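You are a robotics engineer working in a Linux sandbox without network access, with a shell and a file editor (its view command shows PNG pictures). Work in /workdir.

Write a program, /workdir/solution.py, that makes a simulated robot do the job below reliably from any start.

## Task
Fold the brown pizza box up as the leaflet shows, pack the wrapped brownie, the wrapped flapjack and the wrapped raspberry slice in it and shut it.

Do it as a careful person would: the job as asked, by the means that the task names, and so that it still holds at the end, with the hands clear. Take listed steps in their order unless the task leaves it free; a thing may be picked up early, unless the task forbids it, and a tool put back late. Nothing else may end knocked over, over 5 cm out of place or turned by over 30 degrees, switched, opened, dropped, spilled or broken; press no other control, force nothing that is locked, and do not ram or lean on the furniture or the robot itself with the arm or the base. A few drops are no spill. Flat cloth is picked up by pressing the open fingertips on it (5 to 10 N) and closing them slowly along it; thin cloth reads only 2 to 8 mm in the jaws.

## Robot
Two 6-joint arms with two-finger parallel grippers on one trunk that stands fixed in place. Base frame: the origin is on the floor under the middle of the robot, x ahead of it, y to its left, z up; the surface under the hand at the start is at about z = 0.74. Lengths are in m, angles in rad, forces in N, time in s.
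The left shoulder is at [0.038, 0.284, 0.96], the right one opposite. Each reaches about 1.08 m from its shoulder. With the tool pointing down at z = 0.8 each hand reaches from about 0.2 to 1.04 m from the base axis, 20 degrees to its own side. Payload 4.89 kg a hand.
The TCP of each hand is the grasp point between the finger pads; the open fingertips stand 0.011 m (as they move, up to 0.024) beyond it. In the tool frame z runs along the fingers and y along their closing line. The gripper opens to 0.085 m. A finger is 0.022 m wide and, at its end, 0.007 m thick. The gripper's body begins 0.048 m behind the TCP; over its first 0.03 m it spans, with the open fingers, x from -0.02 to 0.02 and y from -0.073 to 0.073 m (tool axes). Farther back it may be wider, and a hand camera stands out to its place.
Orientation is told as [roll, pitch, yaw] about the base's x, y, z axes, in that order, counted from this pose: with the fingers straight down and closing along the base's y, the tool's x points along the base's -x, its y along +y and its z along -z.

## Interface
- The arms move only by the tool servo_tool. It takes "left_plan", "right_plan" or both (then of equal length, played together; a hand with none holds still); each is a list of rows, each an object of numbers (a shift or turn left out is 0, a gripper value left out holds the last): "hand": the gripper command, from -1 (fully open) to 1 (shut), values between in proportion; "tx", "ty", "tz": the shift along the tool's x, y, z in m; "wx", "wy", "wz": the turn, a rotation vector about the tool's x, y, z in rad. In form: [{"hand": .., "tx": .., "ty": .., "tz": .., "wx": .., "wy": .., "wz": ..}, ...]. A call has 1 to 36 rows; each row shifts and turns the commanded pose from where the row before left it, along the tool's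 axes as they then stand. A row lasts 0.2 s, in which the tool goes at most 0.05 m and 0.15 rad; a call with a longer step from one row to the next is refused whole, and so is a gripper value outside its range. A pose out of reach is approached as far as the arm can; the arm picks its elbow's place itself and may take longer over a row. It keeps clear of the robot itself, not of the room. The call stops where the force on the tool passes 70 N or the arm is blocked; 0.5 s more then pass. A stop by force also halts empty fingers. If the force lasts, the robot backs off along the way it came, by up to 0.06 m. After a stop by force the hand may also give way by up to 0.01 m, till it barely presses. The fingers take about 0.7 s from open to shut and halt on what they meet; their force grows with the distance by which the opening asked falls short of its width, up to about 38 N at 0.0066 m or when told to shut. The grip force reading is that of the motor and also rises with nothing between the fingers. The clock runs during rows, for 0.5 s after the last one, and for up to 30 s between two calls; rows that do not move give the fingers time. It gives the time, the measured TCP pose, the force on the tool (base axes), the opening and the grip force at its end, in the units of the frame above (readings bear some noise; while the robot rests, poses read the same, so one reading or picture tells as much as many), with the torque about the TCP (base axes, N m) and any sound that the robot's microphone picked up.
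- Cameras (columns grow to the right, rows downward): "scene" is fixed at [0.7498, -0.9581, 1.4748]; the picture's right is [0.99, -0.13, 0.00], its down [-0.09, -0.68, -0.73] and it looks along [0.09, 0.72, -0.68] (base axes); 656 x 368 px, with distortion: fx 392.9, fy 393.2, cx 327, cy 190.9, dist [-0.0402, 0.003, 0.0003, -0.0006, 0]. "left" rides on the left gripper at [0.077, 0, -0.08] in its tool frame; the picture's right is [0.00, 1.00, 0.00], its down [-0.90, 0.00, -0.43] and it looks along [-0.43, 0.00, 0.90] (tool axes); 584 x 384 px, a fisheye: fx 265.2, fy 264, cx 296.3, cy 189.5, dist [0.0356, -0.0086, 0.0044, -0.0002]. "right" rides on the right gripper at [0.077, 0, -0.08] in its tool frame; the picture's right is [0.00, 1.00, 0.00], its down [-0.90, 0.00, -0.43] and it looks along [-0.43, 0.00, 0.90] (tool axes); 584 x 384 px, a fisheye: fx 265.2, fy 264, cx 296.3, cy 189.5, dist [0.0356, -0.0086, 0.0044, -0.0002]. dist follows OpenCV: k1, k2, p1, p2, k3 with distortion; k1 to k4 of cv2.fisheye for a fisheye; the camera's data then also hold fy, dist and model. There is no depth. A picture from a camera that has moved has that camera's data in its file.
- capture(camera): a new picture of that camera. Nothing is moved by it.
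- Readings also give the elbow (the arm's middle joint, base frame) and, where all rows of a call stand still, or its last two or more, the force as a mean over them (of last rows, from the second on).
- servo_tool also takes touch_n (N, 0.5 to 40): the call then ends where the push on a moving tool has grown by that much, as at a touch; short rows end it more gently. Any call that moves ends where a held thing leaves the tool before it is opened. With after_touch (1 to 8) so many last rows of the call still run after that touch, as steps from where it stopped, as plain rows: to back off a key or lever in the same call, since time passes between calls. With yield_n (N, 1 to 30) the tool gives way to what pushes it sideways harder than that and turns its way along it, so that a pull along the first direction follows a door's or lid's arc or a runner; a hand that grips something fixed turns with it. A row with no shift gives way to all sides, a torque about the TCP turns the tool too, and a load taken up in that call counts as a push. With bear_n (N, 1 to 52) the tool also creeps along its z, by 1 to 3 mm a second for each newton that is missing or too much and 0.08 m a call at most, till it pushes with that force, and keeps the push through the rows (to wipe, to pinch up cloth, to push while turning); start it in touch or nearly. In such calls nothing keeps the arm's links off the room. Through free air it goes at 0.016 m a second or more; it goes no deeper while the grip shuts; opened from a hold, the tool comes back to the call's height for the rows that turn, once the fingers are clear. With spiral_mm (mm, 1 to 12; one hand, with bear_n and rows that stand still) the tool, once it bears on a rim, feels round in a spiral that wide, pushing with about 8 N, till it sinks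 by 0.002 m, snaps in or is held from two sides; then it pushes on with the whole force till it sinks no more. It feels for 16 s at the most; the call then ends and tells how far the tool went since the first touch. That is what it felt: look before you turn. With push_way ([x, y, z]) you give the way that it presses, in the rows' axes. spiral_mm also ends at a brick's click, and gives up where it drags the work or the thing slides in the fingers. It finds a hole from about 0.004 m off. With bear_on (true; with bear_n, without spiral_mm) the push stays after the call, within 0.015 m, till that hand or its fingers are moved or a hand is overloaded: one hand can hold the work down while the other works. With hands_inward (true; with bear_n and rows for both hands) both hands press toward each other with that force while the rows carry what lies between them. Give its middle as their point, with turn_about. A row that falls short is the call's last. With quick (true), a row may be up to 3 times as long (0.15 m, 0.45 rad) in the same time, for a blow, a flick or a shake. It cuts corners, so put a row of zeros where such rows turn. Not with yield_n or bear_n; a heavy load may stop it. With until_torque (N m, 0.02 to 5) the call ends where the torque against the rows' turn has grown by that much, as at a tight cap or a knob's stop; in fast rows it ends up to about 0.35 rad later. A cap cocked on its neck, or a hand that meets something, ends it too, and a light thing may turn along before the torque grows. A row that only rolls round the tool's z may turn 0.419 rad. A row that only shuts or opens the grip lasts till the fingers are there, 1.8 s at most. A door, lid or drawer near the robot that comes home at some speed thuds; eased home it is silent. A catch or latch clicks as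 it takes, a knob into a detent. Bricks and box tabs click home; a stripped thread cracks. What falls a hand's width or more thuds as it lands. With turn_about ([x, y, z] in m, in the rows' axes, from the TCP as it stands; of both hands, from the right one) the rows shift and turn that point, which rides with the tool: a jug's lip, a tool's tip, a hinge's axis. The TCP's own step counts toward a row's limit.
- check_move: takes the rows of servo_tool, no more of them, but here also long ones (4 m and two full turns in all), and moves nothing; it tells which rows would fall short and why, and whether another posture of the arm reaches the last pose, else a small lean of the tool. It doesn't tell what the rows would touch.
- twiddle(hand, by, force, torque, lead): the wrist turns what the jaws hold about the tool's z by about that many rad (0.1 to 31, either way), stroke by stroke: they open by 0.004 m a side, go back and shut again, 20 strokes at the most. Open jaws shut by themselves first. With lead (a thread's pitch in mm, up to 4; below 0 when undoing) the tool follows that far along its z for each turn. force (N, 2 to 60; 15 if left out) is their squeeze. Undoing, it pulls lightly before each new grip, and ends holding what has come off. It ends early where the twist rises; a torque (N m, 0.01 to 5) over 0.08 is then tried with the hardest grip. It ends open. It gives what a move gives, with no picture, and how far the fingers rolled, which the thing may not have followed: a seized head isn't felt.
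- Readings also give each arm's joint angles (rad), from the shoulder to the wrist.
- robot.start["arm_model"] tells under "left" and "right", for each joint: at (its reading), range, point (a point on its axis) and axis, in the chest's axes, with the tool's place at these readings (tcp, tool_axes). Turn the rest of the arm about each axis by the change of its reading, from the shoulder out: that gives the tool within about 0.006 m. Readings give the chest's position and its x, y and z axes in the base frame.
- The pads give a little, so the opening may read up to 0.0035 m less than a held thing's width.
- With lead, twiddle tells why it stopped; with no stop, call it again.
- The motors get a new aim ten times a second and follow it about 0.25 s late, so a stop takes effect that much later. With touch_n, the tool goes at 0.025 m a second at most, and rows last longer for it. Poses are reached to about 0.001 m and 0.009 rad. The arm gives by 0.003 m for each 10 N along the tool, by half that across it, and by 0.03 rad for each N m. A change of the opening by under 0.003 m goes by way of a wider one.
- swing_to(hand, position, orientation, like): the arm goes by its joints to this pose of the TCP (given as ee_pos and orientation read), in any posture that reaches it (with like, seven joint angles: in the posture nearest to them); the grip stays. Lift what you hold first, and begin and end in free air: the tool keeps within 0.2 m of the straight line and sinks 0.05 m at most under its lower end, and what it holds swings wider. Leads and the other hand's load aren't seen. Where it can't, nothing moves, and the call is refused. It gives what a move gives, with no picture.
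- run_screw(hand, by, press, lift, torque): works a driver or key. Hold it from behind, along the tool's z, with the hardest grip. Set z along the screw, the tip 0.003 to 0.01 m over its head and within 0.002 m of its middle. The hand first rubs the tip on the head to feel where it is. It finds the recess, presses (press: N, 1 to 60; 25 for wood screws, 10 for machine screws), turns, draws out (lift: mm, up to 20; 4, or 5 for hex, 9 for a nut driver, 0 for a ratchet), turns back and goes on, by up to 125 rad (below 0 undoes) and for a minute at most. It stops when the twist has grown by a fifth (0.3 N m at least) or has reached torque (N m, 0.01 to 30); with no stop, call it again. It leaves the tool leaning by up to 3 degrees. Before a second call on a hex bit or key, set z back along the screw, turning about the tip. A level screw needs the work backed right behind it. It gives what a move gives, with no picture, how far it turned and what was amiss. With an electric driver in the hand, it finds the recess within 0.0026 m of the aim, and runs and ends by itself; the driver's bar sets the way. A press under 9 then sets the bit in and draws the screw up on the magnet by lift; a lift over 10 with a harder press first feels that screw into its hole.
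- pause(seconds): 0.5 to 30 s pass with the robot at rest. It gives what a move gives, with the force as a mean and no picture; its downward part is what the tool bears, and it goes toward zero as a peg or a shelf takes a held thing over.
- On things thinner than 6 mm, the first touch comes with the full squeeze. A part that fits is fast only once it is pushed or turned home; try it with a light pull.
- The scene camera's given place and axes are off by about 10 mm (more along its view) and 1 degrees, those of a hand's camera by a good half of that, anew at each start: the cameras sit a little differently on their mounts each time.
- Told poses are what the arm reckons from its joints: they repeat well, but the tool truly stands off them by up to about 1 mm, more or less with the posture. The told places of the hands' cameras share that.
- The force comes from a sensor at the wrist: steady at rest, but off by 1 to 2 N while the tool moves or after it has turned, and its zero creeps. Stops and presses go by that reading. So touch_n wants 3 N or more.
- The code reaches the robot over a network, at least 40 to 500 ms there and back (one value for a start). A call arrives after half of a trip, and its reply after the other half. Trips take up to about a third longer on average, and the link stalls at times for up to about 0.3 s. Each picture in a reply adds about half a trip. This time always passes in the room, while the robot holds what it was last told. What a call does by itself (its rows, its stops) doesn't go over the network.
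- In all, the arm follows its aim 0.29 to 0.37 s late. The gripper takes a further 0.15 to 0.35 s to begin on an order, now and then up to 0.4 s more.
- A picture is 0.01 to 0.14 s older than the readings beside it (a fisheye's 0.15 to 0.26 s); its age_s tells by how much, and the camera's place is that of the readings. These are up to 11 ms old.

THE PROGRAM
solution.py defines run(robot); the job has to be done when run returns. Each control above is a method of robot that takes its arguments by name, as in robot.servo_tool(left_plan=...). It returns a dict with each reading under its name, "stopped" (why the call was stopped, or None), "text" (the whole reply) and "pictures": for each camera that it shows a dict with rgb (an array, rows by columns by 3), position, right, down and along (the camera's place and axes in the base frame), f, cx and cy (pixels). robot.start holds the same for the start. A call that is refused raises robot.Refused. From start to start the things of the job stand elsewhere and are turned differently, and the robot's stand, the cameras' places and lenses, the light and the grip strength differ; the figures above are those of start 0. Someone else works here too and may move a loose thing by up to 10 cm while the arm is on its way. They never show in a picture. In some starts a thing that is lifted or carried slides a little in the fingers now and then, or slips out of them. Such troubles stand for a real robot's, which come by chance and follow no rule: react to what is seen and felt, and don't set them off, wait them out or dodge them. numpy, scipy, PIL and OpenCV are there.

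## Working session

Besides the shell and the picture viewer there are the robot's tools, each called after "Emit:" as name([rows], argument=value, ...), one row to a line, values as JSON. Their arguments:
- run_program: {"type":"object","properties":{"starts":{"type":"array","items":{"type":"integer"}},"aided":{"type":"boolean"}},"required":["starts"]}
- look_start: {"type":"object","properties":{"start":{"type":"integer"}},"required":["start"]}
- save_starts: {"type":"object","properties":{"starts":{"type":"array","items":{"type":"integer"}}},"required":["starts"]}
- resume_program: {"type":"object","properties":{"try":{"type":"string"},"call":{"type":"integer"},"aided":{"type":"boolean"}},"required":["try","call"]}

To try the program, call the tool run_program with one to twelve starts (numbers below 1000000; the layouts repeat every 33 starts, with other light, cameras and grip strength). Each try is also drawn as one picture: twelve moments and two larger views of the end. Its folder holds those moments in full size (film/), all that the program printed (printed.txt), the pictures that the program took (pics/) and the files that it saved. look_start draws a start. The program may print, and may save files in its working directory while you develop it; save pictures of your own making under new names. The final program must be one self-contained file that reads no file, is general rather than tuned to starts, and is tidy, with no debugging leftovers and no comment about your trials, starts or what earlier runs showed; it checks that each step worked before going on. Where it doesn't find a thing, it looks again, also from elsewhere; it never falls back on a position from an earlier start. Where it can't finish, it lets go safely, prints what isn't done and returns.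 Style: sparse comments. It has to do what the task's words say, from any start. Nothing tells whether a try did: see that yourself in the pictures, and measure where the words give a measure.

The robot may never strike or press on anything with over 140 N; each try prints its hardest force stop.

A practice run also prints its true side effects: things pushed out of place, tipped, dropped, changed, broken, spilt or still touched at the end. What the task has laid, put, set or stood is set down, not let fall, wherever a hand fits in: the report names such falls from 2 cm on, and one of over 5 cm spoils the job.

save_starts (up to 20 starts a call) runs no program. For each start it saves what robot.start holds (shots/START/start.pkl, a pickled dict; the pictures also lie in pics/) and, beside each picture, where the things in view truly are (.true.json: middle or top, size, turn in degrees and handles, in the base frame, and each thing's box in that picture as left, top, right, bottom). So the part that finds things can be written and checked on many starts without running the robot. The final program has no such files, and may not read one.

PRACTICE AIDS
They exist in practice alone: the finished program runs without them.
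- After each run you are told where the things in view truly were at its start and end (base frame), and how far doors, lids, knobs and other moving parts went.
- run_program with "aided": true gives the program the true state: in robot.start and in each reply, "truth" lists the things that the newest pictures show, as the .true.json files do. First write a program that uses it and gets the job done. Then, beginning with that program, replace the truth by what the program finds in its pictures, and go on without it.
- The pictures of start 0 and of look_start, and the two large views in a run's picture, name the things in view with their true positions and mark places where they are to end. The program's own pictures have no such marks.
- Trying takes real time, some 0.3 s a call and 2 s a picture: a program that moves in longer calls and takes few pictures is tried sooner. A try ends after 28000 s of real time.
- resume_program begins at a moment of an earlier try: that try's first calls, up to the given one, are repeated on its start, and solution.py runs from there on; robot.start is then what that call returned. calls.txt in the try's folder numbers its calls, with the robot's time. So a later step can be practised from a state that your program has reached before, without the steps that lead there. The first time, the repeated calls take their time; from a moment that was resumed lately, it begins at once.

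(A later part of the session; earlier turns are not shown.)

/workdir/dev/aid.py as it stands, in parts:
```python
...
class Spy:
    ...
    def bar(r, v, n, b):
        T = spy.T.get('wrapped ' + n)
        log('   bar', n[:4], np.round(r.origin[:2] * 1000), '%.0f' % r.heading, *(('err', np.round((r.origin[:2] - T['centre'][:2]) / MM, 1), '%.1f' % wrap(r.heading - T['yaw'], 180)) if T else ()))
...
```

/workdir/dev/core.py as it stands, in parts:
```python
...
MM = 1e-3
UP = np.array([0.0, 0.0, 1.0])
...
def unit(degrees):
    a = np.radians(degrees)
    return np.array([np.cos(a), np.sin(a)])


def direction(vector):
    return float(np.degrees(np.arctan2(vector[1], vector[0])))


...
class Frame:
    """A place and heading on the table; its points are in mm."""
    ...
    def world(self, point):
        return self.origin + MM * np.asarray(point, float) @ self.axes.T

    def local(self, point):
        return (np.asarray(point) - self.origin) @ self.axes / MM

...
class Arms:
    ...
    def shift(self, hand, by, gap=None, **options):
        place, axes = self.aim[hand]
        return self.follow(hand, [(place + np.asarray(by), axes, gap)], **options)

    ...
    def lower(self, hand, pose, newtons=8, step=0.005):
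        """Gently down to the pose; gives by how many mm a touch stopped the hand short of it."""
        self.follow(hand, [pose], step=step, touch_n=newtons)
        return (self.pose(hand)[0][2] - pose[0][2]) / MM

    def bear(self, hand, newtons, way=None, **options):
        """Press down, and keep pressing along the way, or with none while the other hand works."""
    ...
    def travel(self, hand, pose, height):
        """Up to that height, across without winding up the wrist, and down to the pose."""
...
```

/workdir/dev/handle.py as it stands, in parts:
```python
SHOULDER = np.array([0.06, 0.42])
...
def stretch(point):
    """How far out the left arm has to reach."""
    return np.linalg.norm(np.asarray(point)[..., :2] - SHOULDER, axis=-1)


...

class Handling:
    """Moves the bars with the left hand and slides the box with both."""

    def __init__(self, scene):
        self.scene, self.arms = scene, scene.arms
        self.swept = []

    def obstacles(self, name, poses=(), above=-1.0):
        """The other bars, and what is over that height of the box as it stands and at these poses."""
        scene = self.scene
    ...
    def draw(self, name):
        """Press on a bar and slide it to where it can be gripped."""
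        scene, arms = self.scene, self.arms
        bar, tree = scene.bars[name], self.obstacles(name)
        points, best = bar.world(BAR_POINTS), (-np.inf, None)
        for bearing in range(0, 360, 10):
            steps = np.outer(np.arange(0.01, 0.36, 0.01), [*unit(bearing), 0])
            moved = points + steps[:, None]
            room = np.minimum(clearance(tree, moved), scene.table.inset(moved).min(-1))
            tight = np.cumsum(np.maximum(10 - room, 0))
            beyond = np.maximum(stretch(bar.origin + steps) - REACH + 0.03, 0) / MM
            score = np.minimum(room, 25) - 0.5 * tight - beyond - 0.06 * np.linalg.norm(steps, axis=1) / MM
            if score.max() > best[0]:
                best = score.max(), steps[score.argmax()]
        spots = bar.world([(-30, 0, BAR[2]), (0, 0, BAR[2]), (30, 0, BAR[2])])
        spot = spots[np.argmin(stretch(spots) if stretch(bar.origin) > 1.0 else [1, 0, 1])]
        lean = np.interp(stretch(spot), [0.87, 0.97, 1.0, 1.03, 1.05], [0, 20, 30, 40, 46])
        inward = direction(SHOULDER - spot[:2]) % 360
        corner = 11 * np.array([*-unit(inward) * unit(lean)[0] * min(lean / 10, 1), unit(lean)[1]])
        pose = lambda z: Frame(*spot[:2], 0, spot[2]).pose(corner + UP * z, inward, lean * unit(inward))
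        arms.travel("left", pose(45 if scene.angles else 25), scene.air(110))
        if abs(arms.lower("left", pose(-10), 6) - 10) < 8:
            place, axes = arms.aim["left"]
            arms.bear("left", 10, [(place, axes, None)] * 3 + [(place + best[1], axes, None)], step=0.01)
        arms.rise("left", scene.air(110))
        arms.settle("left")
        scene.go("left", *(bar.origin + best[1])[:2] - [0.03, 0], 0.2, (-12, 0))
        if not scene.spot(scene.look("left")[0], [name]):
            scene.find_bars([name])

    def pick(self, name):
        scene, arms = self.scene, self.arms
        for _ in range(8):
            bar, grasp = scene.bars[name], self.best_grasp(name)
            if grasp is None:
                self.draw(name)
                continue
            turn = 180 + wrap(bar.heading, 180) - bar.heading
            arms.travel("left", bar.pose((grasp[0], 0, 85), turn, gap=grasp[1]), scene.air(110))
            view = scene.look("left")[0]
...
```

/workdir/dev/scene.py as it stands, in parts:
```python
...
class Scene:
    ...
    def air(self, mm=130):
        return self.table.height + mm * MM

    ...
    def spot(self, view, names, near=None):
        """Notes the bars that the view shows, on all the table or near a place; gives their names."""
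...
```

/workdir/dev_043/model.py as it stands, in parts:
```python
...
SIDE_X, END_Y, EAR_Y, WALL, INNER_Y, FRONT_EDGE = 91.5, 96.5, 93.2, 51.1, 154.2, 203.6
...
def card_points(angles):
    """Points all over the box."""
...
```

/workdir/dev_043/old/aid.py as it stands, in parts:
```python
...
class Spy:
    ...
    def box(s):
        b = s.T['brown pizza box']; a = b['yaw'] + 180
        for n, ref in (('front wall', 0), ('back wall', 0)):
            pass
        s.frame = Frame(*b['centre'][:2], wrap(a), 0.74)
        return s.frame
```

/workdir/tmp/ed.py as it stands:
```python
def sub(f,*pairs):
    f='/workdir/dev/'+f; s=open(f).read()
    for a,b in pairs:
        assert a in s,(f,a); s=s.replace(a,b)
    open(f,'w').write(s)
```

```bash
cd /workdir
cat mk.sh; cat dev/aid.py; cat tmp/hack3.py; cat tmp/ed.py; sed -n 253,330p solution.py
```

```text
#!/bin/bash
# mk.sh final | mk.sh dev [LAST] [RUN STEP]
cd /workdir/dev; P="core.py model.py sight.py scene.py handle.py fold.py main.py"
if [ "$1" = final ]; then cat $P > ../solution.py; else
 { cat $P; echo; echo "LAST = ${2:-99}"; if [ -n "$3" ]; then echo "RESUME = ('$3', $4)"; grep "== step $4 " ../runs/$3/log.txt >&2; else echo "RESUME = None"; fi; cat aid.py; [ -f hack.py ] && cat hack.py; } > ../solution.py; fi
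python3 -m py_compile ../solution.py && wc -l ../solution.py

import pickle, time, inspect, traceback, os
np.set_printoptions(precision=3, suppress=True, linewidth=200)
LOG = open('log.txt', 'w')
def log(*a):
    print(*a, file=LOG, flush=True)
SH = {'right side':'RS','left side':'LS','right back ear':'RBE','left back ear':'LBE','right front ear':'RFE','left front ear':'LFE','back wall':'BW','front wall':'FW','wall top':'WT','inner wall':'IW','lid':'LID','lid flap':'FLAP','right lid wing':'RW','left lid wing':'LW'}
KEY = {('side',-1):'right side',('side',1):'left side',('ear',-1,-1):'right back ear',('ear',1,-1):'left back ear',('ear',-1,1):'right front ear',('ear',1,1):'left front ear','back':'back wall','front':'front wall','lid':'lid','flap':'lid flap',('wing',-1):'right lid wing',('wing',1):'left lid wing','inner':'inner wall','top':'wall top'}
FINE = ()
SKIP = {'call','send','follow','<genexpr>','<listcomp>','attempt','work','run','<lambda>','wrapped','<module>','take'}
class Spy:
    def __init__(s, robot):
        s.r = robot; s.start = robot.start; s.Refused = robot.Refused; s.T = {}; s.n = 0; s.said = {}; s.scene = None; s.t = 0
        s.take(robot.start)
    def take(s, r):
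        o = []
        for t in r.get('truth', []):
            s.T[t['name']] = t
            if t['name'] == 'brown pizza box': k, v = 'box', '(%d,%d,%d)%d/t%d' % (*[round(c * 1000) for c in t['centre']], wrap(t['yaw'] + 180), t['tilt'])
            elif 'now' in t: k = SH[t['name'][16:]]; v = '%.1f' % t['now'] if k in FINE else '%d' % round(t['now'])
            elif t['name'].startswith('wrapped'): k, v = t['name'][8:12], '(%d,%d,%d)%d/t%d' % (*[round(c * 1000) for c in t['centre']], t['yaw'], t['tilt'])
            else: continue
            if s.said.get(k, '0') != v: o.append(k + '=' + v)
            s.said[k] = v
        return ' '.join(o)
    def __getattr__(s, name):
        def call(**k):
            r = getattr(s.r, name)(**k); s.n += 1; s.t = r.get('t', s.t)
            f, st = inspect.currentframe(), []
            while f:
                if f.f_code.co_filename == call.__code__.co_filename and f.f_code.co_name not in SKIP: st.append(f.f_code.co_name)
                f = f.f_back
            o = ['#%d %.0fs' % (s.n, s.t), '.'.join(st[::-1][-3:])]
            if name == 'capture':
                p = r['pictures'][k['camera']]; nm = 'p%03d_%s' % (s.n, k['camera'][0]); sc = s.scene
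                cv2.imwrite(nm + '.png', p['rgb'][..., ::-1]); pickle.dump(({a: p[a] for a in p if a != 'rgb'}, dict(s.T), dump(sc)), open(nm + '.pkl', 'wb')); o.append(nm)
            for h in HANDS:
                if h + '_plan' in k:
                    p = np.array(r[h + '_ee_pos']); R = Rotation.from_euler('xyz', r[h + '_orientation']).as_matrix() @ DOWN
                    w = r[h + '_grip_width'] / MM; p = p + R[:, 2] * finger_reach(w) * MM; F = np.array(r[h + '_ft_force'])
                    if s.scene.box is not None: p = s.scene.box.local(p); F = F @ s.scene.box.axes
                    else: p = p / MM
                    o.append('%s(%.1f,%.1f,%.1f) F(%.0f,%.0f,%.0f) w%.0f' % (h[0].upper(), *p, *F, w))
            tr = s.take(r); o.append(tr)
            extra = [l for l in r['text'].split('\n') if not l.startswith(('t:', 'left_', 'right_', 'chest', 'left joints', 'right joints')) and l.strip()]
            if name != 'capture': o += [l.replace('stopped in row','stop').replace('the commanded pose is now the measured','')[:75] for l in extra]
            if name != 'pause' or tr: log(*[a for a in o if a])
            return r
        return call
def fr(f): return None if f is None else (*f.origin[:2], f.heading, f.origin[2])
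def dump(sc):
    return dict(table=sc.table.height, near=sc.table.near, end=sc.table.end, box=fr(sc.box), angles=dict(sc.angles), doubts=dict(sc.doubts), bars={k: fr(v) for k, v in sc.bars.items()}, packed=list(sc.packed), held=sc.held,
                cams={h: (c.mount.copy(), c.white) for h, c in sc.cameras.items()}, bearing=set(sc.arms.bearing), gap=dict(sc.arms.gap), aim=dict(sc.arms.aim))
def load(sc, d):
    sc.table.height, sc.table.near, sc.table.end = d['table'], d['near'], d['end']
    for k in ('angles', 'doubts', 'packed', 'held'): setattr(sc, k, d[k])
    sc.box = Frame(*d['box']) if d['box'] else None; sc.bars = {k: Frame(*v) for k, v in d['bars'].items()}
    for h, (m, w) in d['cams'].items(): sc.cameras[h].mount, sc.cameras[h].white = m, w
    sc.arms.bearing, sc.arms.gap, sc.arms.aim = d['bearing'], d['gap'], d['aim'] or sc.arms.aim
def hook(owner, name, after):
    old = owner[name] if isinstance(owner, dict) else getattr(owner, name)
    def wrapped(*a, **k):
        r = old(*a, **k); after(r, *a); return r
    owner.__setitem__(name, wrapped) if isinstance(owner, dict) else setattr(owner, name, wrapped)
def run(robot):
    spy = Spy(robot); resumed = robot.start.get('t', 1) > 0
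    if resumed: spy.start = robot.pause(seconds=0.5)
    job = Job(spy); sc = spy.scene = job.scene; first = base = 0
    if resumed:
        first, base, d = pickle.load(open('/workdir/runs/%s/step%02d.pkl' % RESUME, 'rb')); load(sc, d); spy.n = base + 1
    def err(b):
        T = spy.T.get('brown pizza box')
        return '' if not T else 'err %s %.1f' % (np.round((b.origin[:2] - T['centre'][:2]) / MM, 1), wrap(b.heading - T['yaw'] - 180))
    hook(globals(), 'fit_box', lambda r, v, *a: log('   fit n%d (%.1f,%.1f)%.1f q%.2f s%.2f' % (len(v), *r[0].origin[:2] * 1000, r[0].heading, r[1], r[2]), err(r[0])))
    hook(globals(), 'hinge_angle', lambda r, v, b, an, h, c: log('   angle', h, r, 'true', spy.T.get('brown pizza box ' + KEY[h], {}).get('now')))
    def bar(r, v, n, b):
        T = spy.T.get('wrapped ' + n)
        log('   bar', n[:4], np.round(r.origin[:2] * 1000), '%.0f' % r.heading, *(('err', np.round((r.origin[:2] - T['centre'][:2]) / MM, 1), '%.1f' % wrap(r.heading - T['yaw'], 180)) if T else ()))
    hook(globals(), 'fit_bar', bar)
    def say(*a, **k):
        if 'file' not in k: log('!!', *a)
        __import__('builtins').print(*a, **k)
    globals()['print'] = say
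    old = job.attempt
    def attempt(*step):
        i = job.steps.index(step); log('== step', i, step[0], step[3:], 'call', spy.n, 'real %.0f' % (time.time() - t0))
        pickle.dump((i, spy.n, dump(sc)), open('step%02d.pkl' % i, 'wb'))
        if i >= LAST: return False
        r = old(*step)
        if i == 0: log('   table', vars(sc.table), [c.mount for c in sc.cameras.values()])
        return r
    job.attempt = attempt; t0 = time.time()
    try: job.work(first)
    except Exception: log(traceback.format_exc()); raise
    log('END', spy.said)
run0 = run
def run(robot):
    global RESUME, LAST
    t = robot.start['t']
    if t > 1000:
        RESUME = 'x2034', 18; Folding.swing = lambda self: None
    else:
        held = 20 < robot.start['left_grip_width'] / MM < 46
        RESUME, LAST = ('x2026' if held else 'y2026', 15), 16
        pick, arrange, state = Handling.pick, Handling.arrange, {'first': True}
        def pick2(self, name):
            if state.pop('first', 0):
                if held: self.scene.held = name, 0, self.arms.width('left'); return
                raise Trouble('HACK not seen')
            pick(self, name)
        Handling.pick = pick2
        Handling.arrange = lambda self, y: None if state else arrange(self, y)
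    run0(robot)
def sub(f,*pairs):
    f='/workdir/dev/'+f; s=open(f).read()
    for a,b in pairs:
        assert a in s,(f,a); s=s.replace(a,b)
    open(f,'w').write(s)
# The blank in mm, from the middle of its floor: y runs to the front wall, z up from the table.
CARD = 3.0
SIDE_X, END_Y, EAR_Y, WALL, INNER_Y, FRONT_EDGE = 91.5, 96.5, 93.2, 51.1, 154.2, 203.6
LID_BACK, LID_FRONT, WING_X, WING, FLAP = 147.6, 330.6, 87.0, 43.7, 44.7
BAR = np.array([112.0, 40.0, 22.0])
SLOTS = {"brownie": 45.0, "flapjack": -7.0, "raspberry slice": -59.0}
# The least and the most brightness, warmth and redness, as logs relative to the table.
WRAPPERS = {"brownie": ((-3.0, 0.08, 0.02), (-0.3, 1.8, 0.32)),
            "flapjack": ((-1.4, 0.6, -1.1), (0.6, 1.9, -0.26)),
            "raspberry slice": ((-1.2, 0.1, 0.27), (0.6, 1.0, 1.0)),
            "label": ((-0.6, -0.2, -0.1), (0.9, 0.24, 0.1))}


def strip(y0, half0, y1, half1):
    return [(-half0, y0), (half0, y0), (half1, y1), (-half1, y1)]


def layout():
    """Each panel's parent, the way it extends from its hinge, and its outline, which begins on the hinge."""
    panels = {
        "floor": (None, (0, 1), strip(-END_Y, SIDE_X, END_Y, SIDE_X)),
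        "front": ("floor", (0, 1), strip(END_Y, SIDE_X, END_Y + WALL, SIDE_X)),
        "top": ("front", (0, 1), strip(END_Y + WALL, 89.4, INNER_Y, 89.4)),
        "inner": ("top", (0, 1), strip(INNER_Y, 89.4, FRONT_EDGE, 86.3)),
        "back": ("floor", (0, -1), strip(-END_Y, SIDE_X, -LID_BACK, SIDE_X)),
        "lid": ("back", (0, -1), strip(-LID_BACK, 88.5, -LID_FRONT, 88.5)),
        "flap": ("lid", (0, -1), strip(-LID_FRONT, 83.2, -LID_FRONT - FLAP, 71))}
    side = [(SIDE_X, -EAR_Y), (143.1, -EAR_Y), (143.1, EAR_Y), (SIDE_X, EAR_Y)]
    ear = [(93.9, EAR_Y), (141.2, EAR_Y), (141.2, 133), (131, 153.2), (93.9, 153.2)]
    tab = [(33, FRONT_EDGE), (67, FRONT_EDGE), (66, FRONT_EDGE + 3), (34, FRONT_EDGE + 3)]
    wing = [(WING_X, -152.5), (109, -164.5), (WING_X + WING, -200), (WING_X + WING, -309.5), (WING_X, -326)]
    for sx in (-1, 1):
        panels["side", sx] = "floor", (sx, 0), np.multiply(side, (sx, 1))
        panels["tab", sx] = "inner", (0, 1), np.multiply(tab, (sx, 1))
        panels["wing", sx] = "lid", (sx, 0), np.multiply(wing, (sx, 1))
        for sy in (-1, 1):
            panels["ear", sx, sy] = ("side", sx), (0, sy), np.multiply(ear, (sx, sy))
    return {name: (parent, np.array(out, float), np.array(outline, float))
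            for name, (parent, out, outline) in panels.items()}


PANELS = layout()


def grid(low, high, step, z=0.0):
    x, y = np.meshgrid(np.arange(low[0], high[0], step), np.arange(low[1], high[1], step))
    return np.stack([x, y, np.full(x.shape, z, float)], -1)


def patch(low, high, step=6.0):
    """Points all over a rectangle, its rim included."""
    x, y = (np.linspace(a, b, int((b - a) / step) + 2) for a, b in zip(low, high))
    return np.array([(a, b, 0.0) for a in x for b in y])


def folded(name, flat, angles, face=0.0):
    """Where points of a panel lie with the hinges at these angles; face -1 is the outer one, 1 the inner."""
    points = np.column_stack([flat, np.full(len(flat), face * CARD / 2)])
    while name != "floor":
        parent, out, outline = PANELS[name]
        hinge = np.array([*outline[0], 0.0])
        points = hinge + (points - hinge) @ spin(np.radians(angles.get(name, 0.0)) * np.cross([*out, 0.0], UP)).T
        name = parent
    return points + UP * CARD / 2


def card_points(angles):
    """Points all over the box."""
    parts = []
    for name, (_, _, outline) in PANELS.items():
        flat = patch(outline.min(0), outline.max(0))[:, :2]
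        inside = [cv2.pointPolygonTest(np.float32(outline), tuple(point), True) > -1 for point in flat]
        parts.append(folded(name, flat[inside], angles))
    return np.vstack(parts)


def cast(eye, points):
    """Where the lines of sight through the points meet the table."""
```

```bash
cd /workdir && sed -n 540,762p solution.py
```

```text
        frame, mounts = moved(values), dict(zip(cameras, values[3:].reshape(-1, 6)))
        errors = [np.sum((view.pixels(frame.world(points), mounts.get(view.camera)) - target) * across, 1) / spread
                  for view, ((points, target, across, spread, _), _) in zip(views, traces)]
        return np.concatenate(errors + [values / slack])

    slack = np.array([50, 50, 20] + [5, 5, 12, 0.6, 0.6, 0.6] * len(cameras))
    for reach in reaches:
        traces = [trace(view, box, angles, doubts, reach) for view in views]
        start = np.concatenate([np.zeros(3)] + [camera.mount for camera in cameras])
        fit = least_squares(misses, start, loss="cauchy", f_scale=max(1.0, reach / 3))
        box = moved(fit.x)
        for camera, mount in zip(cameras, fit.x[3:].reshape(-1, 6)):
            camera.mount = mount
    found = np.vstack([parts[-1] for parts, _ in traces]) ** 2
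    good = found[np.abs(fit.fun[:-len(slack)]) < 2].sum(0)
    seen = found.sum(0) + sum((missing ** 2).sum(0) for _, missing in traces)
    spread = np.sqrt(np.diag(np.linalg.inv(fit.jac.T @ fit.jac + 1e-6 * np.eye(len(slack)))))[:3] * [1, 1, 2]
    return box, np.min((good + 3) / (seen + 6)), spread.max()


def hinge_angle(view, box, angles, hinge, candidates):
    """The angle at which the box best covers the card that is seen, and that panel's rim shows."""
    cells, (flat, way) = grid((-320, -480), (320, 340), 2.0), rim(hinge, 3)
    card, eye = view.card(box.world(cells)), box.local(view.eye()[0])

    def score(angle):
        tried = {**angles, hinge: angle}
        at, across = view.crossing(*(box.world(folded(hinge, points, tried)) for points in (flat, flat + way)))
        light = tones_of(view.read(at[:, None] + np.arange(-6, 7)[:, None] * across[:, None]))[..., 0]
        contrast = np.minimum(np.abs(light[:, 4:-2] - light[:, 2:-4]).max(1), 0.4) * (light[:, ::12].min(1) > -1.5)
        covered = np.sum(card * cover(eye, tried, cells[0, 0, :2], 2.0, card.shape))
        return covered + 1500 * contrast.mean() - 0.5 * abs(angle - angles.get(hinge, 0.0))

    return float(max(candidates, key=score))


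def search_bar(view, name, low, high):
    """The place with that bar's colour at both ends of a white label and none round it; also how well it matches."""
    step, table = 0.003, view.table.height
    cells = grid(np.subtract(low, 0.08), np.add(high, 0.08), step, table + BAR[2] * MM)
    tones = view.plan(cells)
    colour, label = likeness(tones, name), likeness(tones, "label")
    end, middle, ring = patch((27, -15), (51, 15)), patch((-15, -15), (15, 15)), patch((-68, -32), (68, 32))
    ring = ring[np.any(np.abs(ring[:, :2]) >= (68, 32), 1)]
    best = -np.inf, None
    for heading in range(0, 180, 9):
        one, other, between, around = (response(evidence, points, 1 / len(points), heading, step) for evidence, points
                                       in ((colour, end), (colour, -end), (label, middle), (colour, ring)))
        score = np.minimum(np.minimum(one, other), 1.5 * between) - around
        if score.max() > best[0]:
            best = score.max(), Frame(*cells.reshape(-1, 3)[score.argmax(), :2], heading, table)
    return best


def fit_bar(view, name, bar):
    """Refines a bar's pose by the middles of its two coloured ends, which lie a little under its top."""
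    cells = grid((-72, -38), (73, 39), 1.0, BAR[2] - 4)
    for _ in range(2):
        colour = cv2.GaussianBlur(likeness(view.plan(bar.world(cells)), name), (0, 0), 1.5) > 0.35
        ends = [cells[colour & (side * cells[..., 0] > 12)] for side in (-1, 1)]
        if min(map(len, ends)) < 300:
            break
        one, other = (bar.world(end.mean(0)) for end in ends)
        bar = Frame(*(one + other)[:2] / 2, direction(other - one), bar.origin[2])
    return bar


def seat_of(view, name, place, axes):
    """How far along the tool's x the middle of the held bar is; None if its label and ends do not show."""
    cells, seats = grid((-48, -11), (104, 12), 1.0, 11.0), np.arange(-62, 63)
    tones = view.plan(place + MM * cells @ axes.T)
    colour = likeness(tones, name).mean(0) - 0.5
    label = np.percentile(likeness(tones + [0.4, 0, 0], "label"), 70, axis=0) - 0.5
    off = np.abs(cells[0, :, 0] - seats[:, None])
    zones = [off < 20, off < 25, off < 54, off < 59, off < 75]
    score = np.select(zones, [3 * label - colour, 0, colour - label, 0, -np.maximum(colour, 0)]).sum(1)
    return float(seats[score.argmax()]) if score.max() > 25 else None


# Where a hand overlooks the table from: x, y, height, and its lean.
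OVERVIEWS = {"left": [(0.70, 0.18, 0.29, (-8, 0)), (0.88, 0.10, 0.26, (-22, 7)), (0.72, -0.02, 0.25, (-5, 15))],
             "right": [(0.70, -0.28, 0.29, (-4, 0)), (0.82, -0.25, 0.26, (-15, -5)), (0.66, -0.42, 0.29, (0, -10))]}


class Scene:
    """Keeps track of the table, the box and the bars through the hands' cameras."""

    def __init__(self, robot):
        self.robot, self.arms = robot, Arms(robot)
        self.cameras = {hand: Camera() for hand in HANDS}
        self.table = Table()
        self.box, self.angles, self.doubts = None, {}, {}
        self.bars, self.packed, self.held = {}, [], None

    def air(self, mm=130):
        return self.table.height + mm * MM

    def expect(self, hinge, angle, doubt):
        self.angles[hinge], self.doubts[hinge] = angle, doubt

    def look(self, *hands):
        self.arms.wait(0.5)
        pictures = [self.robot.capture(camera=hand)["pictures"][hand] for hand in hands]
        return [View(picture, self.cameras[hand], self.table) for hand, picture in zip(hands, pictures)]

    def go(self, hand, x, y, height, lean=(0, 0), camera=180):
        pose = np.array([x, y, self.table.height + height]), attitude(camera, lean), OPEN
        self.arms.travel(hand, pose, self.air(170))

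    def park(self, hand):
        self.go(hand, 0.62, 0.40 * OUTWARD[hand], 0.26)

    def inmost(self):
        """The hands, that one first which is farther from its own side."""
        return sorted(HANDS, key=lambda hand: OUTWARD[hand] * self.arms.aim[hand][0][1])

    def part(self):
        for hand in self.inmost():
            self.park(hand)

    def overlook(self, hand, index):
        self.go(hand, *OVERVIEWS[hand][index])
        return self.look(hand)[0]

    def watch(self, hand, y=None):
        """Stand by over that hand's end of the tray, with the box in sight."""
        side = OUTWARD[hand]
        pose = self.box.pose((0, 165 * side if y is None else y, 190), 180 - 90 * side, gap=OPEN)
        self.arms.travel(hand, pose, self.air(150))

    def match(self, views, guess, reach=0.0, turn=45):
        if reach:
            guess = search_box(views, guess, self.angles, self.doubts, reach, turn)
        box, share, spread = fit_box(views, guess, self.angles, self.doubts)
        return box if share > 0.45 and spread < 2 else None

    def check(self, slack=12):
        """Brings the box's pose up to date from where the hands are; it must not have moved by more than the slack."""
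        views, was = self.look(*HANDS), self.box
        box = self.match(views, was) or self.match(views, was, 0.13)
        if box is None:
            raise Trouble("the box is not in sight")
        self.box = box
        if was.moved(box) > slack:
            raise Trouble("the box has moved")
        return dict(zip(HANDS, views))

    def measure(self, view, hinge, low, high):
        """Takes a hinge's angle from the pictures."""
        self.angles[hinge] = hinge_angle(view, self.box, self.angles, hinge, np.arange(low, high + 1, 3))
        return self.angles[hinge]

    def spot(self, view, names, near=None):
        """Notes the bars that the view shows, on all the table or near a place; gives their names."""
        whole = (self.table.near, -0.3), (1.15, self.table.end)
        area, seen = whole if near is None else (near[:2] - 0.12, near[:2] + 0.12), set()
        for name in names:
            score, bar = search_bar(view, name, *area)
            if score > (0.6 if near is None else 0.5):
                self.bars[name] = fit_bar(view, name, bar)
                seen.add(name)
        return seen

    def find_bars(self, names):
        missing = set(names)
        for hand, index in (("left", 0), ("left", 1), ("right", 0), ("left", 2), ("right", 1)):
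            if hand == "right":
                self.park("left")
            elif index == 2:
                self.park("right")
            missing -= self.spot(self.overlook(hand, index), missing)
            if not missing:
                return
        raise Trouble("not found: the " + " and the ".join(sorted(missing)))

    def find_box(self):
        for index in range(3):
            views = [self.overlook(hand, index) for hand in self.inmost()]
            for reach, turn in ((0.0, 0), (0.25, 45), (0.25, 180)):
                box = self.match(views, self.box, reach, turn)
                if box:
                    self.box = box
                    return
        raise Trouble("the box was not found")

    def feel_table(self):
        spot = Frame(*self.box.origin[:2], 0, self.table.height)
        self.arms.travel("right", spot.pose((0, 0, 20), 180), self.air())
        self.arms.lower("right", spot.pose((0, 0, -12), 180), 5, 0.002)
        height = self.arms.tip("right")[2] - (CARD - 0.6) * MM
        self.arms.rise("right", self.air())
        self.arms.settle("right")
        if abs(height - self.table.height) > 0.01:
            raise Trouble("the blank is not where it was seen")
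        self.table.height = self.box.origin[2] = height

    def survey(self):
        """Finds the table and the flat blank, and learns from its outline how the cameras sit."""
        cameras, views = list(self.cameras.values()), []
        for index in range(3):
            views += [self.overlook(hand, index) for hand in ("right", "left")]
            self.table.near, self.table.end = table_edges(views[1])
            guess = search_box(views, Frame(0.8, -0.15, 0, self.table.height), {}, {}, 0.3, 180)
            self.box, share, _ = fit_box(views, guess, {}, {}, (20, 10, 5), cameras)
            if share > 0.5:
                break
        else:
            raise Trouble("the blank was not found")
        self.feel_table()
        x, y, _ = self.box.world((0, -85, 0))
        self.park("left")
        for camera, height, dy in ((90, 0.16, 0.05), (180, 0.22, 0.0), (270, 0.19, -0.03)):
            self.go("right", x - 0.01, y + dy, height, camera=camera)
            views += self.look("right")
        self.park("right")
        for camera, height, lean in ((180, 0.19, 10), (90, 0.21, 0), (20, 0.16, 10)):
            self.go("left", x - 0.02, max(y + 0.24, -0.06), height, (0, lean), camera)
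            views += self.look("left")
        self.box = fit_box(views, self.box, {}, {}, (10, 5, 2.5, 2.5), cameras)[0]
        if min(fit_box([view], self.box, {}, {}, (3,))[1] for view in (views[0], views[-2])) < 0.5:
            raise Trouble("the blank has moved")
        self.table.near, self.table.end = table_edges(views[1])
```

```bash
cd /workdir && cp -r dev dev_066 && cd tmp && python3 - <<'EOF'
from ed import sub
sub('handle.py',
('''class Handling:
''','''def fingertip(spot):
    """The left hand's pose for the shut fingers at a height over the spot; far out it has to lean."""
    lean = np.interp(stretch(spot), [0.87, 0.97, 1.0, 1.03, 1.05], [0, 20, 30, 40, 46])
    inward = direction(SHOULDER - spot[:2]) % 360
    corner = 11 * np.array([*-unit(inward) * unit(lean)[0] * min(lean / 10, 1), unit(lean)[1]])
    return lambda z: Frame(*spot[:2], 0, spot[2]).pose(corner + UP * z, inward, lean * unit(inward))


class Handling:
'''),
('''        spot = spots[np.argmin(stretch(spots) if stretch(bar.origin) > 1.0 else [1, 0, 1])]
        lean = np.interp(stretch(spot), [0.87, 0.97, 1.0, 1.03, 1.05], [0, 20, 30, 40, 46])
        inward = direction(SHOULDER - spot[:2]) % 360
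        corner = 11 * np.array([*-unit(inward) * unit(lean)[0] * min(lean / 10, 1), unit(lean)[1]])
        pose = lambda z: Frame(*spot[:2], 0, spot[2]).pose(corner + UP * z, inward, lean * unit(inward))
        arms.travel("left", pose(45 if scene.angles else 25), scene.air(110))
        if abs(arms.lower("left", pose(-10), 6) - 10) < 8:
            place, axes = arms.aim["left"]
            arms.bear("left", 10, [(place, axes, None)] * 3 + [(place + best[1], axes, None)], step=0.01)
''','''        pose = fingertip(spots[np.argmin(stretch(spots) if stretch(bar.origin) > 1.0 else [1, 0, 1])])
        arms.travel("left", pose(75 if scene.angles else 25), scene.air(110))
        raised = arms.lower("left", pose(-10), 6) - 10
        if raised > 8:
            self.unprop(bar)
        elif raised > -8:
            place, axes = arms.aim["left"]
            arms.bear("left", 10, [(place, axes, None)] * 3 + [(place + best[1], axes, None)], step=0.01)
'''),
('''    def pick(self, name):
''','''    def unprop(self, bar):
        """Push the raised end of a bar back over the wall that it leans on."""
        scene, arms, card = self.scene, self.arms, card_points(self.scene.angles)
        tops = bar.local(scene.box.world(card[card[:, 2] > WALL - 10]))
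        under = tops[np.all(np.abs(tops[:, :2]) < (75, 15), 1), 0]
        if len(under):
            wall = np.median(under)
            end = np.copysign(85, wall)
            pose = fingertip(bar.world((end, 0, WALL + 7)))
            arms.travel("left", pose(30), scene.air(135))
            if arms.lower("left", pose(0), 5) < 4:
                arms.shift("left", MM * (wall - 1.1 * end) * bar.axes[:, 0], step=0.01, touch_n=8)

    def pick(self, name):
'''))
EOF
cd /workdir && cp tmp/hack3.py dev/hack.py && ./mk.sh dev
```

```text
1590 ../solution.py
```

Emit:
resume_program(try="runs/057_start2026", call=458, aided=true)

```text
start 2026: the program ran to its end; ended at 1231 s after 278 calls; force stops 0; side effects: none; picture: runs/069_start2026/film.png
truly, at the start (base frame, m): brown pizza box middle [0.77, -0.15, 0.741], turned 174.0 degrees; wrapped brownie middle [0.662, 0.227, 0.751], turned -92.0 degrees; brown pizza box inside top [0.77, -0.152, 0.743], turned 174.0 degrees; wrapped flapjack middle [0.823, 0.178, 0.751], turned -174.0 degrees; wrapped raspberry slice middle [1.022, 0.149, 0.751], turned 116.0 degrees; brown pizza box right side middle [0.654, -0.137, 0.741], turned to 0.0 degrees (shut 90.0, open 0.0); brown pizza box right back ear middle [0.64, -0.258, 0.741], turned to 0.0 degrees (shut 90.0, open 0.0); brown pizza box right front ear middle [0.668, -0.016, 0.741], turned to -0.0 degrees (shut 90.0, open 0.0); brown pizza box right lid wing middle [0.637, -0.38, 0.741], turned to 0.0 degrees (shut 90.0, open 0.0); brown pizza box back wall middle [0.757, -0.272, 0.741], turned to -0.0 degrees (shut 90.0, open 0.0); brown pizza box front wall middle [0.784, -0.029, 0.741], turned to -0.0 degrees (shut 90.0, open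 0.0); brown pizza box lid middle [0.744, -0.388, 0.741], turned to 0.0 degrees (shut 90.0, open 0.0); brown pizza box wall top middle [0.787, 0.0, 0.741], turned to -0.0 degrees (shut 90.0, open 0.0); brown pizza box inner wall middle [0.79, 0.028, 0.741], turned to 0.0 degrees (shut 90.0, open 0.0)
truly, at the end (base frame, m): brown pizza box middle [0.71, -0.009, 0.741], turned 179.0 degrees; wrapped brownie middle [0.71, 0.043, 0.754], turned 180.0 degrees; brown pizza box inside top [0.71, -0.011, 0.743], turned 179.0 degrees; wrapped flapjack middle [0.708, -0.009, 0.754], turned -180.0 degrees; wrapped raspberry slice middle [0.741, -0.064, 0.754], turned 180.0 degrees; brown pizza box right lid wing middle [0.621, -0.251, 0.762], turned to 92.8 degrees (shut 90.0, open 0.0); brown pizza box lid flap middle [0.706, -0.352, 0.758], turned to 51.7 degrees (shut 90.0, open 0.0); brown pizza box lid middle [0.707, -0.248, 0.741], turned to -0.0 degrees (shut 90.0, open 0.0); brown pizza box right back ear middle [0.645, -0.101, 0.767], turned to 90.0 degrees (shut 90.0, open 0.0); brown pizza box left lid wing middle [0.793, -0.252, 0.762], turned to 93.3 degrees (shut 90.0, open 0.0); brown pizza box wall top middle [0.711, 0.085, 0.792], turned to 92.8 degrees (shut 90.0, open 0.0); brown pizza box back wall middle [0.708, -0.131, 0.741], turned to 0.0 degrees (shut 90.0, open 0.0); brown pizza box front wall middle [0.711, 0.088, 0.767], turned to 89.5 degrees (shut 90.0, open 0.0); brown pizza box inner wall middle [0.711, 0.081, 0.767], turned to 86.4 degrees (shut 90.0, open 0.0); brown pizza box right side middle [0.618, -0.008, 0.767], turned to 89.5 degrees (shut 90.0, open 0.0)
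truly, parts that move: brown pizza box right side turns from 90 (shut) to 0 (open) degrees: 0 at the start, 0 to 89.6 on the way, 89.5 at the end; brown pizza box right back ear turns from 90 (shut) to 0 (open) degrees: 0 at the start, 0 to 90.1 on the way, 90 at the end; brown pizza box right front ear turns from 90 (shut) to 0 (open) degrees: -0 at the start, -0 to 89.6 on the way, 89.6 at the end; brown pizza box right lid wing turns from 90 (shut) to 0 (open) degrees: 0 at the start, 0 to 92.8 on the way, 92.8 at the end; brown pizza box back wall turns from 90 (shut) to 0 (open) degrees: -0 at the start, -0 to 0.1 on the way, 0 at the end; brown pizza box front wall turns from 90 (shut) to 0 (open) degrees: -0 at the start, -0 to 89.5 on the way, 89.5 at the end; brown pizza box lid turns from 90 (shut) to 0 (open) degrees: 0 at the start, -0.1 to 0 on the way, -0 at the end; brown pizza box wall top turns from 90 (shut) to 0 (open) degrees: -0 at the start, -0 to 93 on the way, 92.8 at the end
Could not pack the raspberry slice yet: HACK not seen.
Could not pack the raspberry slice yet: the raspberry slice could not be picked up.
Could not pack the raspberry slice yet: the raspberry slice could not be picked up.
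Could not pack the raspberry slice yet: something is in the way on the box.
Could not pack the raspberry slice yet: something is in the way on the box.
Not done: pack the raspberry slice, raise the lid, bend the lid over, shut the lid.
```

```bash
cd /workdir; cat $(ls -d runs/069*)/log.txt | cut -c1-170 | head -120
```

```text
== step 15 pack the raspberry slice ('raspberry slice',) call 459 real 0
#460 802s pack.watch.travel R(-0.4,-199.8,190.1) F(-0,-3,4) w85 LW=93
!! Could not pack the raspberry slice yet: HACK not seen.
#461 803s let_go.rise.shift L(-6.6,-54.2,188.3) F(-0,0,-2) w85
#462 804s let_go.settle L(-6.6,-54.2,188.5) F(-0,-1,-1) w85
#463 805s let_go.settle R(-0.4,-199.8,190.2) F(0,-3,3) w85
#464 808s overlook.go.travel L(-50.7,191.7,279.7) F(0,-1,-0) w85 FLAP=52
#465 809s overlook.go.travel L(-48.3,191.7,279.3) F(0,-1,-1) w85
#467 810s find_box.overlook.look p467_l
#468 814s overlook.go.travel R(-49.3,-268.5,277.2) F(-0,2,-0) w85
#469 814s overlook.go.travel R(-49.1,-268.6,279.6) F(-0,2,-1) w85
#471 816s find_box.overlook.look p471_r
   fit n2 (743.1,-8.6)-0.1 q0.93 s0.19 err [-0.9  0.4] 0.9
#472 817s overlook.go.travel L(-41.3,188.3,279.4) F(-0,-1,-0) w85
#474 818s find_bars.overlook.look p474_l
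#475 821s overlook.go.travel L(141.9,108.0,249.7) F(1,-1,-0) w85
#476 822s overlook.go.travel L(140.6,107.3,250.9) F(1,-1,-0) w85
#478 823s find_bars.overlook.look p478_l
#479 826s park.go.travel L(-124.7,407.0,248.1) F(0,-1,-1) w85
#480 827s park.go.travel L(-124.0,408.6,248.8) F(-1,-0,-2) w85
#481 829s overlook.go.travel R(-41.3,-271.8,279.7) F(-0,1,-1) w85
#482 830s overlook.go.travel R(-41.4,-271.9,278.7) F(-0,1,-1) w85
#484 831s find_bars.overlook.look p484_r
#485 833s park.go.travel R(-122.3,-391.2,247.6) F(-0,1,-1) w85
#486 834s park.go.travel R(-122.5,-391.4,248.8) F(-1,1,-1) w85
#487 837s overlook.go.travel L(-21.0,-13.5,239.6) F(0,-0,-1) w85
#488 838s overlook.go.travel L(-21.4,-14.6,239.5) F(0,-0,-1) w85
#490 839s find_bars.overlook.look p490_l
   bar rasp [819. -73.] -4 err [16.7 -6.7] -6.1
#491 843s pack.watch.travel R(-0.5,-199.6,191.0) F(-0,-3,3) w85
#492 844s pack.watch.travel R(0.4,-200.1,190.0) F(-0,-3,2) w85
#493 846s pick.draw.travel L(82.8,-67.7,98.7) F(-0,-2,1) w0
#494 847s pick.draw.travel L(82.6,-68.5,99.1) F(1,-2,1) w0
#495 849s pick.draw.lower L(82.4,-68.4,75.9) F(-1,-0,1) w0 rasp=(796,-66,786)-178/t25 stop 7 (left hand): the force on the tool changed by as much as was asked; 
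#496 851s draw.unprop.travel L(169.3,-74.8,92.5) F(2,-1,1) w0 rasp=(797,-66,782)-178/t32
#497 853s draw.unprop.lower L(168.8,-74.8,62.4) F(-1,-0,0) w0
#498 857s draw.unprop.shift L(92.9,-69.5,62.6) F(1,-0,-1) w0 rasp=(776,-65,754)180/t0
#499 858s draw.rise.shift L(92.0,-70.1,87.6) F(1,0,-1) w0
#500 859s pick.draw.settle L(92.1,-70.1,87.7) F(1,0,-0) w0
#501 861s draw.go.travel L(5.5,-38.6,188.7) F(-1,2,-2) w85
#502 862s draw.go.travel L(3.9,-39.1,188.7) F(-1,2,-2) w85
#504 863s pick.draw.look p504_l
   bar rasp [778. -65.] -0 err [1.9 0.2] -0.1
#505 866s pick.draw.travel L(34.1,-56.3,96.8) F(-2,1,-0) w0
#506 867s pick.draw.travel L(34.9,-56.6,97.0) F(-1,1,-1) w0
#507 870s pick.draw.lower L(35.2,-56.5,24.6) F(-1,1,2) w0 box=(745,-9,741)-1/t0 stop 17 (left hand): the force on the tool changed by as much as was asked;
#508 872s pick.draw.bear L(29.6,-51.6,24.7) F(3,-3,8) w0 box=(740,-5,741)-1/t0 brow=(740,47,754)180/t0 flap=(738,-5,754)-180/t0 rasp=(771,-60,754)180/t0
#509 873s draw.rise.shift L(28.3,-49.8,80.5) F(-0,1,-0) w0 box=(739,-5,741)-1/t0
#510 874s draw.rise.settle L(28.3,-50.0,80.8) F(-1,0,0) w0
#511 875s pick.draw.settle L(28.3,-50.0,80.9) F(-1,0,-0) w0
#512 877s draw.go.travel L(-1.2,-50.0,189.5) F(1,1,1) w85
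#513 878s draw.go.travel L(-0.1,-49.3,188.3) F(0,1,0) w85
#515 879s pick.draw.look p515_l
   bar rasp [772. -60.] -0 err [1.5 0.2] -0.4
#516 883s pick.draw.travel L(29.9,-50.3,96.6) F(-1,0,1) w0
#517 884s pick.draw.travel L(29.5,-51.1,96.5) F(0,1,1) w0
#518 887s pick.draw.lower L(29.8,-51.2,24.6) F(0,-1,0) w0 stop 17 (left hand): the force on the tool changed by as much as was asked;
#519 889s pick.draw.bear L(23.2,-56.3,24.5) F(4,3,9) w0 box=(734,-9,741)-1/t0 brow=(735,43,754)180/t0 flap=(733,-9,754)-180/t0 rasp=(766,-64,754)179/t0
#520 890s draw.rise.shift L(21.3,-56.7,79.5) F(0,-1,-1) w0 brow=(734,43,754)180/t0 flap=(732,-9,754)-180/t0
#521 891s draw.rise.settle L(21.3,-56.7,79.6) F(-0,-0,-1) w0
#522 892s pick.draw.settle L(21.3,-56.7,79.6) F(-0,-0,-1) w0
#523 894s draw.go.travel L(-7.0,-56.4,189.0) F(1,1,-2) w85
#525 896s pick.draw.look p525_l
   bar rasp [767. -64.] -0 err [ 1.  -0.3] 0.6
#526 898s pick.draw.travel L(23.4,-55.7,97.0) F(-0,-0,-1) w0
#527 902s pick.draw.lower L(23.8,-55.8,24.6) F(-0,-1,1) w0 stop 17 (left hand): the force on the tool changed by as much as was asked;
#528 904s pick.draw.bear L(16.8,-55.5,24.6) F(5,-1,10) w0 box=(729,-9,741)-1/t0 brow=(730,43,754)179/t0 flap=(728,-9,754)-180/t0 rasp=(761,-64,754)179/t0
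#529 905s draw.rise.shift L(14.6,-55.1,80.5) F(0,-0,0) w0 brow=(729,43,754)179/t0 flap=(727,-9,754)-180/t0 rasp=(760,-64,754)179/t0
#530 906s draw.rise.settle L(14.7,-55.1,80.2) F(1,-0,-0) w0
#531 907s pick.draw.settle L(14.7,-55.1,80.2) F(0,-0,0) w0
#532 909s draw.go.travel L(-13.1,-56.0,188.8) F(1,1,-1) w85
#534 910s pick.draw.look p534_l
   bar rasp [762. -64.] -1 err [1.6 0. ] 0.4
#535 913s pick.draw.travel L(18.0,-55.5,95.8) F(0,-1,0) w0
#536 914s pick.draw.travel L(19.3,-56.0,98.2) F(1,-0,0) w0
#537 918s pick.draw.lower L(18.6,-56.0,24.6) F(-1,-0,2) w0 stop 17 (left hand): the force on the tool changed by as much as was asked;
#538 920s pick.draw.bear L(11.6,-55.7,24.6) F(4,1,8) w0 box=(725,-9,741)-1/t0 brow=(726,43,754)179/t0 flap=(724,-9,754)-180/t0 rasp=(757,-64,754)179/t0
#539 921s draw.rise.shift L(9.4,-55.3,80.1) F(-0,1,-0) w0 rasp=(756,-64,754)179/t0
#540 922s draw.rise.settle L(9.0,-55.7,80.4) F(-1,0,1) w0
#541 923s pick.draw.settle L(9.0,-55.7,80.4) F(-1,-0,1) w0
#542 925s draw.go.travel L(-18.8,-55.7,188.6) F(-0,1,-0) w85
#544 926s pick.draw.look p544_l
   bar rasp [758. -64.] -1 err [ 1.6 -0.1] 0.2
#545 929s pick.draw.travel L(14.7,-55.7,96.9) F(-1,-0,0) w0
#546 933s pick.draw.lower L(15.0,-55.9,24.6) F(1,0,1) w0 stop 17 (left hand): the force on the tool changed by as much as was asked;
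#547 935s pick.draw.bear L(15.6,-47.4,24.7) F(0,-5,9) w0 box=(726,-3,741)-1/t0 brow=(726,50,754)179/t0 flap=(724,-2,754)-180/t0 rasp=(757,-58,754)179/t0
#548 936s draw.rise.shift L(15.2,-45.5,80.6) F(1,1,-0) w0 box=(726,-2,741)-1/t0
#549 937s draw.rise.settle L(15.1,-45.7,80.4) F(0,1,-0) w0
#550 938s pick.draw.settle L(15.1,-45.7,80.5) F(0,1,-0) w0
#551 940s draw.go.travel L(-13.4,-46.3,189.3) F(1,1,-1) w85
#552 941s draw.go.travel L(-12.9,-45.3,189.2) F(1,1,-0) w85
#554 942s pick.draw.look p554_l
   bar rasp [759. -58.] -0 err [1.7 0.2] 0.5
#555 945s pick.draw.travel L(16.2,-48.4,96.5) F(1,0,0) w0
#556 946s pick.draw.travel L(15.6,-49.6,97.7) F(-0,0,1) w0
#557 950s pick.draw.lower L(16.1,-48.8,24.6) F(1,-1,-0) w0 stop 17 (left hand): the force on the tool changed by as much as was asked;
#558 952s pick.draw.bear L(10.3,-54.3,24.6) F(5,3,10) w0 box=(720,-8,741)-1/t0 brow=(721,44,754)179/t0 flap=(719,-8,754)-180/t0 rasp=(752,-63,754)179/t0
#559 953s draw.rise.shift L(8.5,-55.8,80.2) F(0,-1,-1) w0
#560 954s draw.rise.settle L(8.5,-55.8,80.2) F(1,-0,-1) w0
#561 955s pick.draw.settle L(8.5,-55.7,80.2) F(0,-0,-1) w0
#562 957s draw.go.travel L(-19.7,-55.7,189.0) F(2,-0,-2) w85
#564 958s pick.draw.look p564_l
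   bar rasp [753. -63.] -1 err [ 1.1 -0.2] 0.2
#565 961s pick.draw.travel L(10.0,-54.0,96.5) F(1,-0,-0) w0
#566 965s pick.draw.lower L(10.0,-54.4,24.5) F(-0,-0,1) w0 stop 17 (left hand): the force on the tool changed by as much as was asked;
#567 966s pick.draw.bear L(4.5,-59.2,24.7) F(3,2,6) w0 box=(715,-12,741)-1/t0 brow=(716,40,754)179/t0 flap=(714,-12,754)-180/t0 rasp=(747,-68,754)179/t0
#568 967s draw.rise.shift L(2.1,-60.1,80.4) F(-1,0,-1) w0 rasp=(746,-68,754)179/t0
#569 968s draw.rise.settle L(2.3,-60.2,80.5) F(-1,-1,-1) w0
#570 970s pick.draw.settle L(2.3,-60.2,80.6) F(-1,-0,-2) w0
#571 972s draw.go.travel L(-24.2,-61.2,189.2) F(-0,1,-2) w85
#572 973s draw.go.travel L(-25.1,-60.6,189.2) F(-0,1,-1) w85
#574 974s pick.draw.look p574_l
   bar rasp [748. -68.] -1 err [1.8 0.3] 0.4
!! Could not pack the raspberry slice yet: the raspberry slice could not be picked up.
#575 975s let_go.settle L(-25.1,-60.5,189.2) F(-0,0,-1) w85
#576 976s let_go.settle R(0.4,-200.1,190.0) F(-0,-2,3) w85
#577 979s overlook.go.travel L(-43.2,188.1,279.0) F(-1,2,-2) w85
#578 980s overlook.go.travel L(-42.1,188.2,279.0) F(-0,1,-1) w85
#580 981s find_box.overlook.look p580_l
#581 984s overlook.go.travel R(-41.7,-271.8,279.1) F(-0,2,-1) w85
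```

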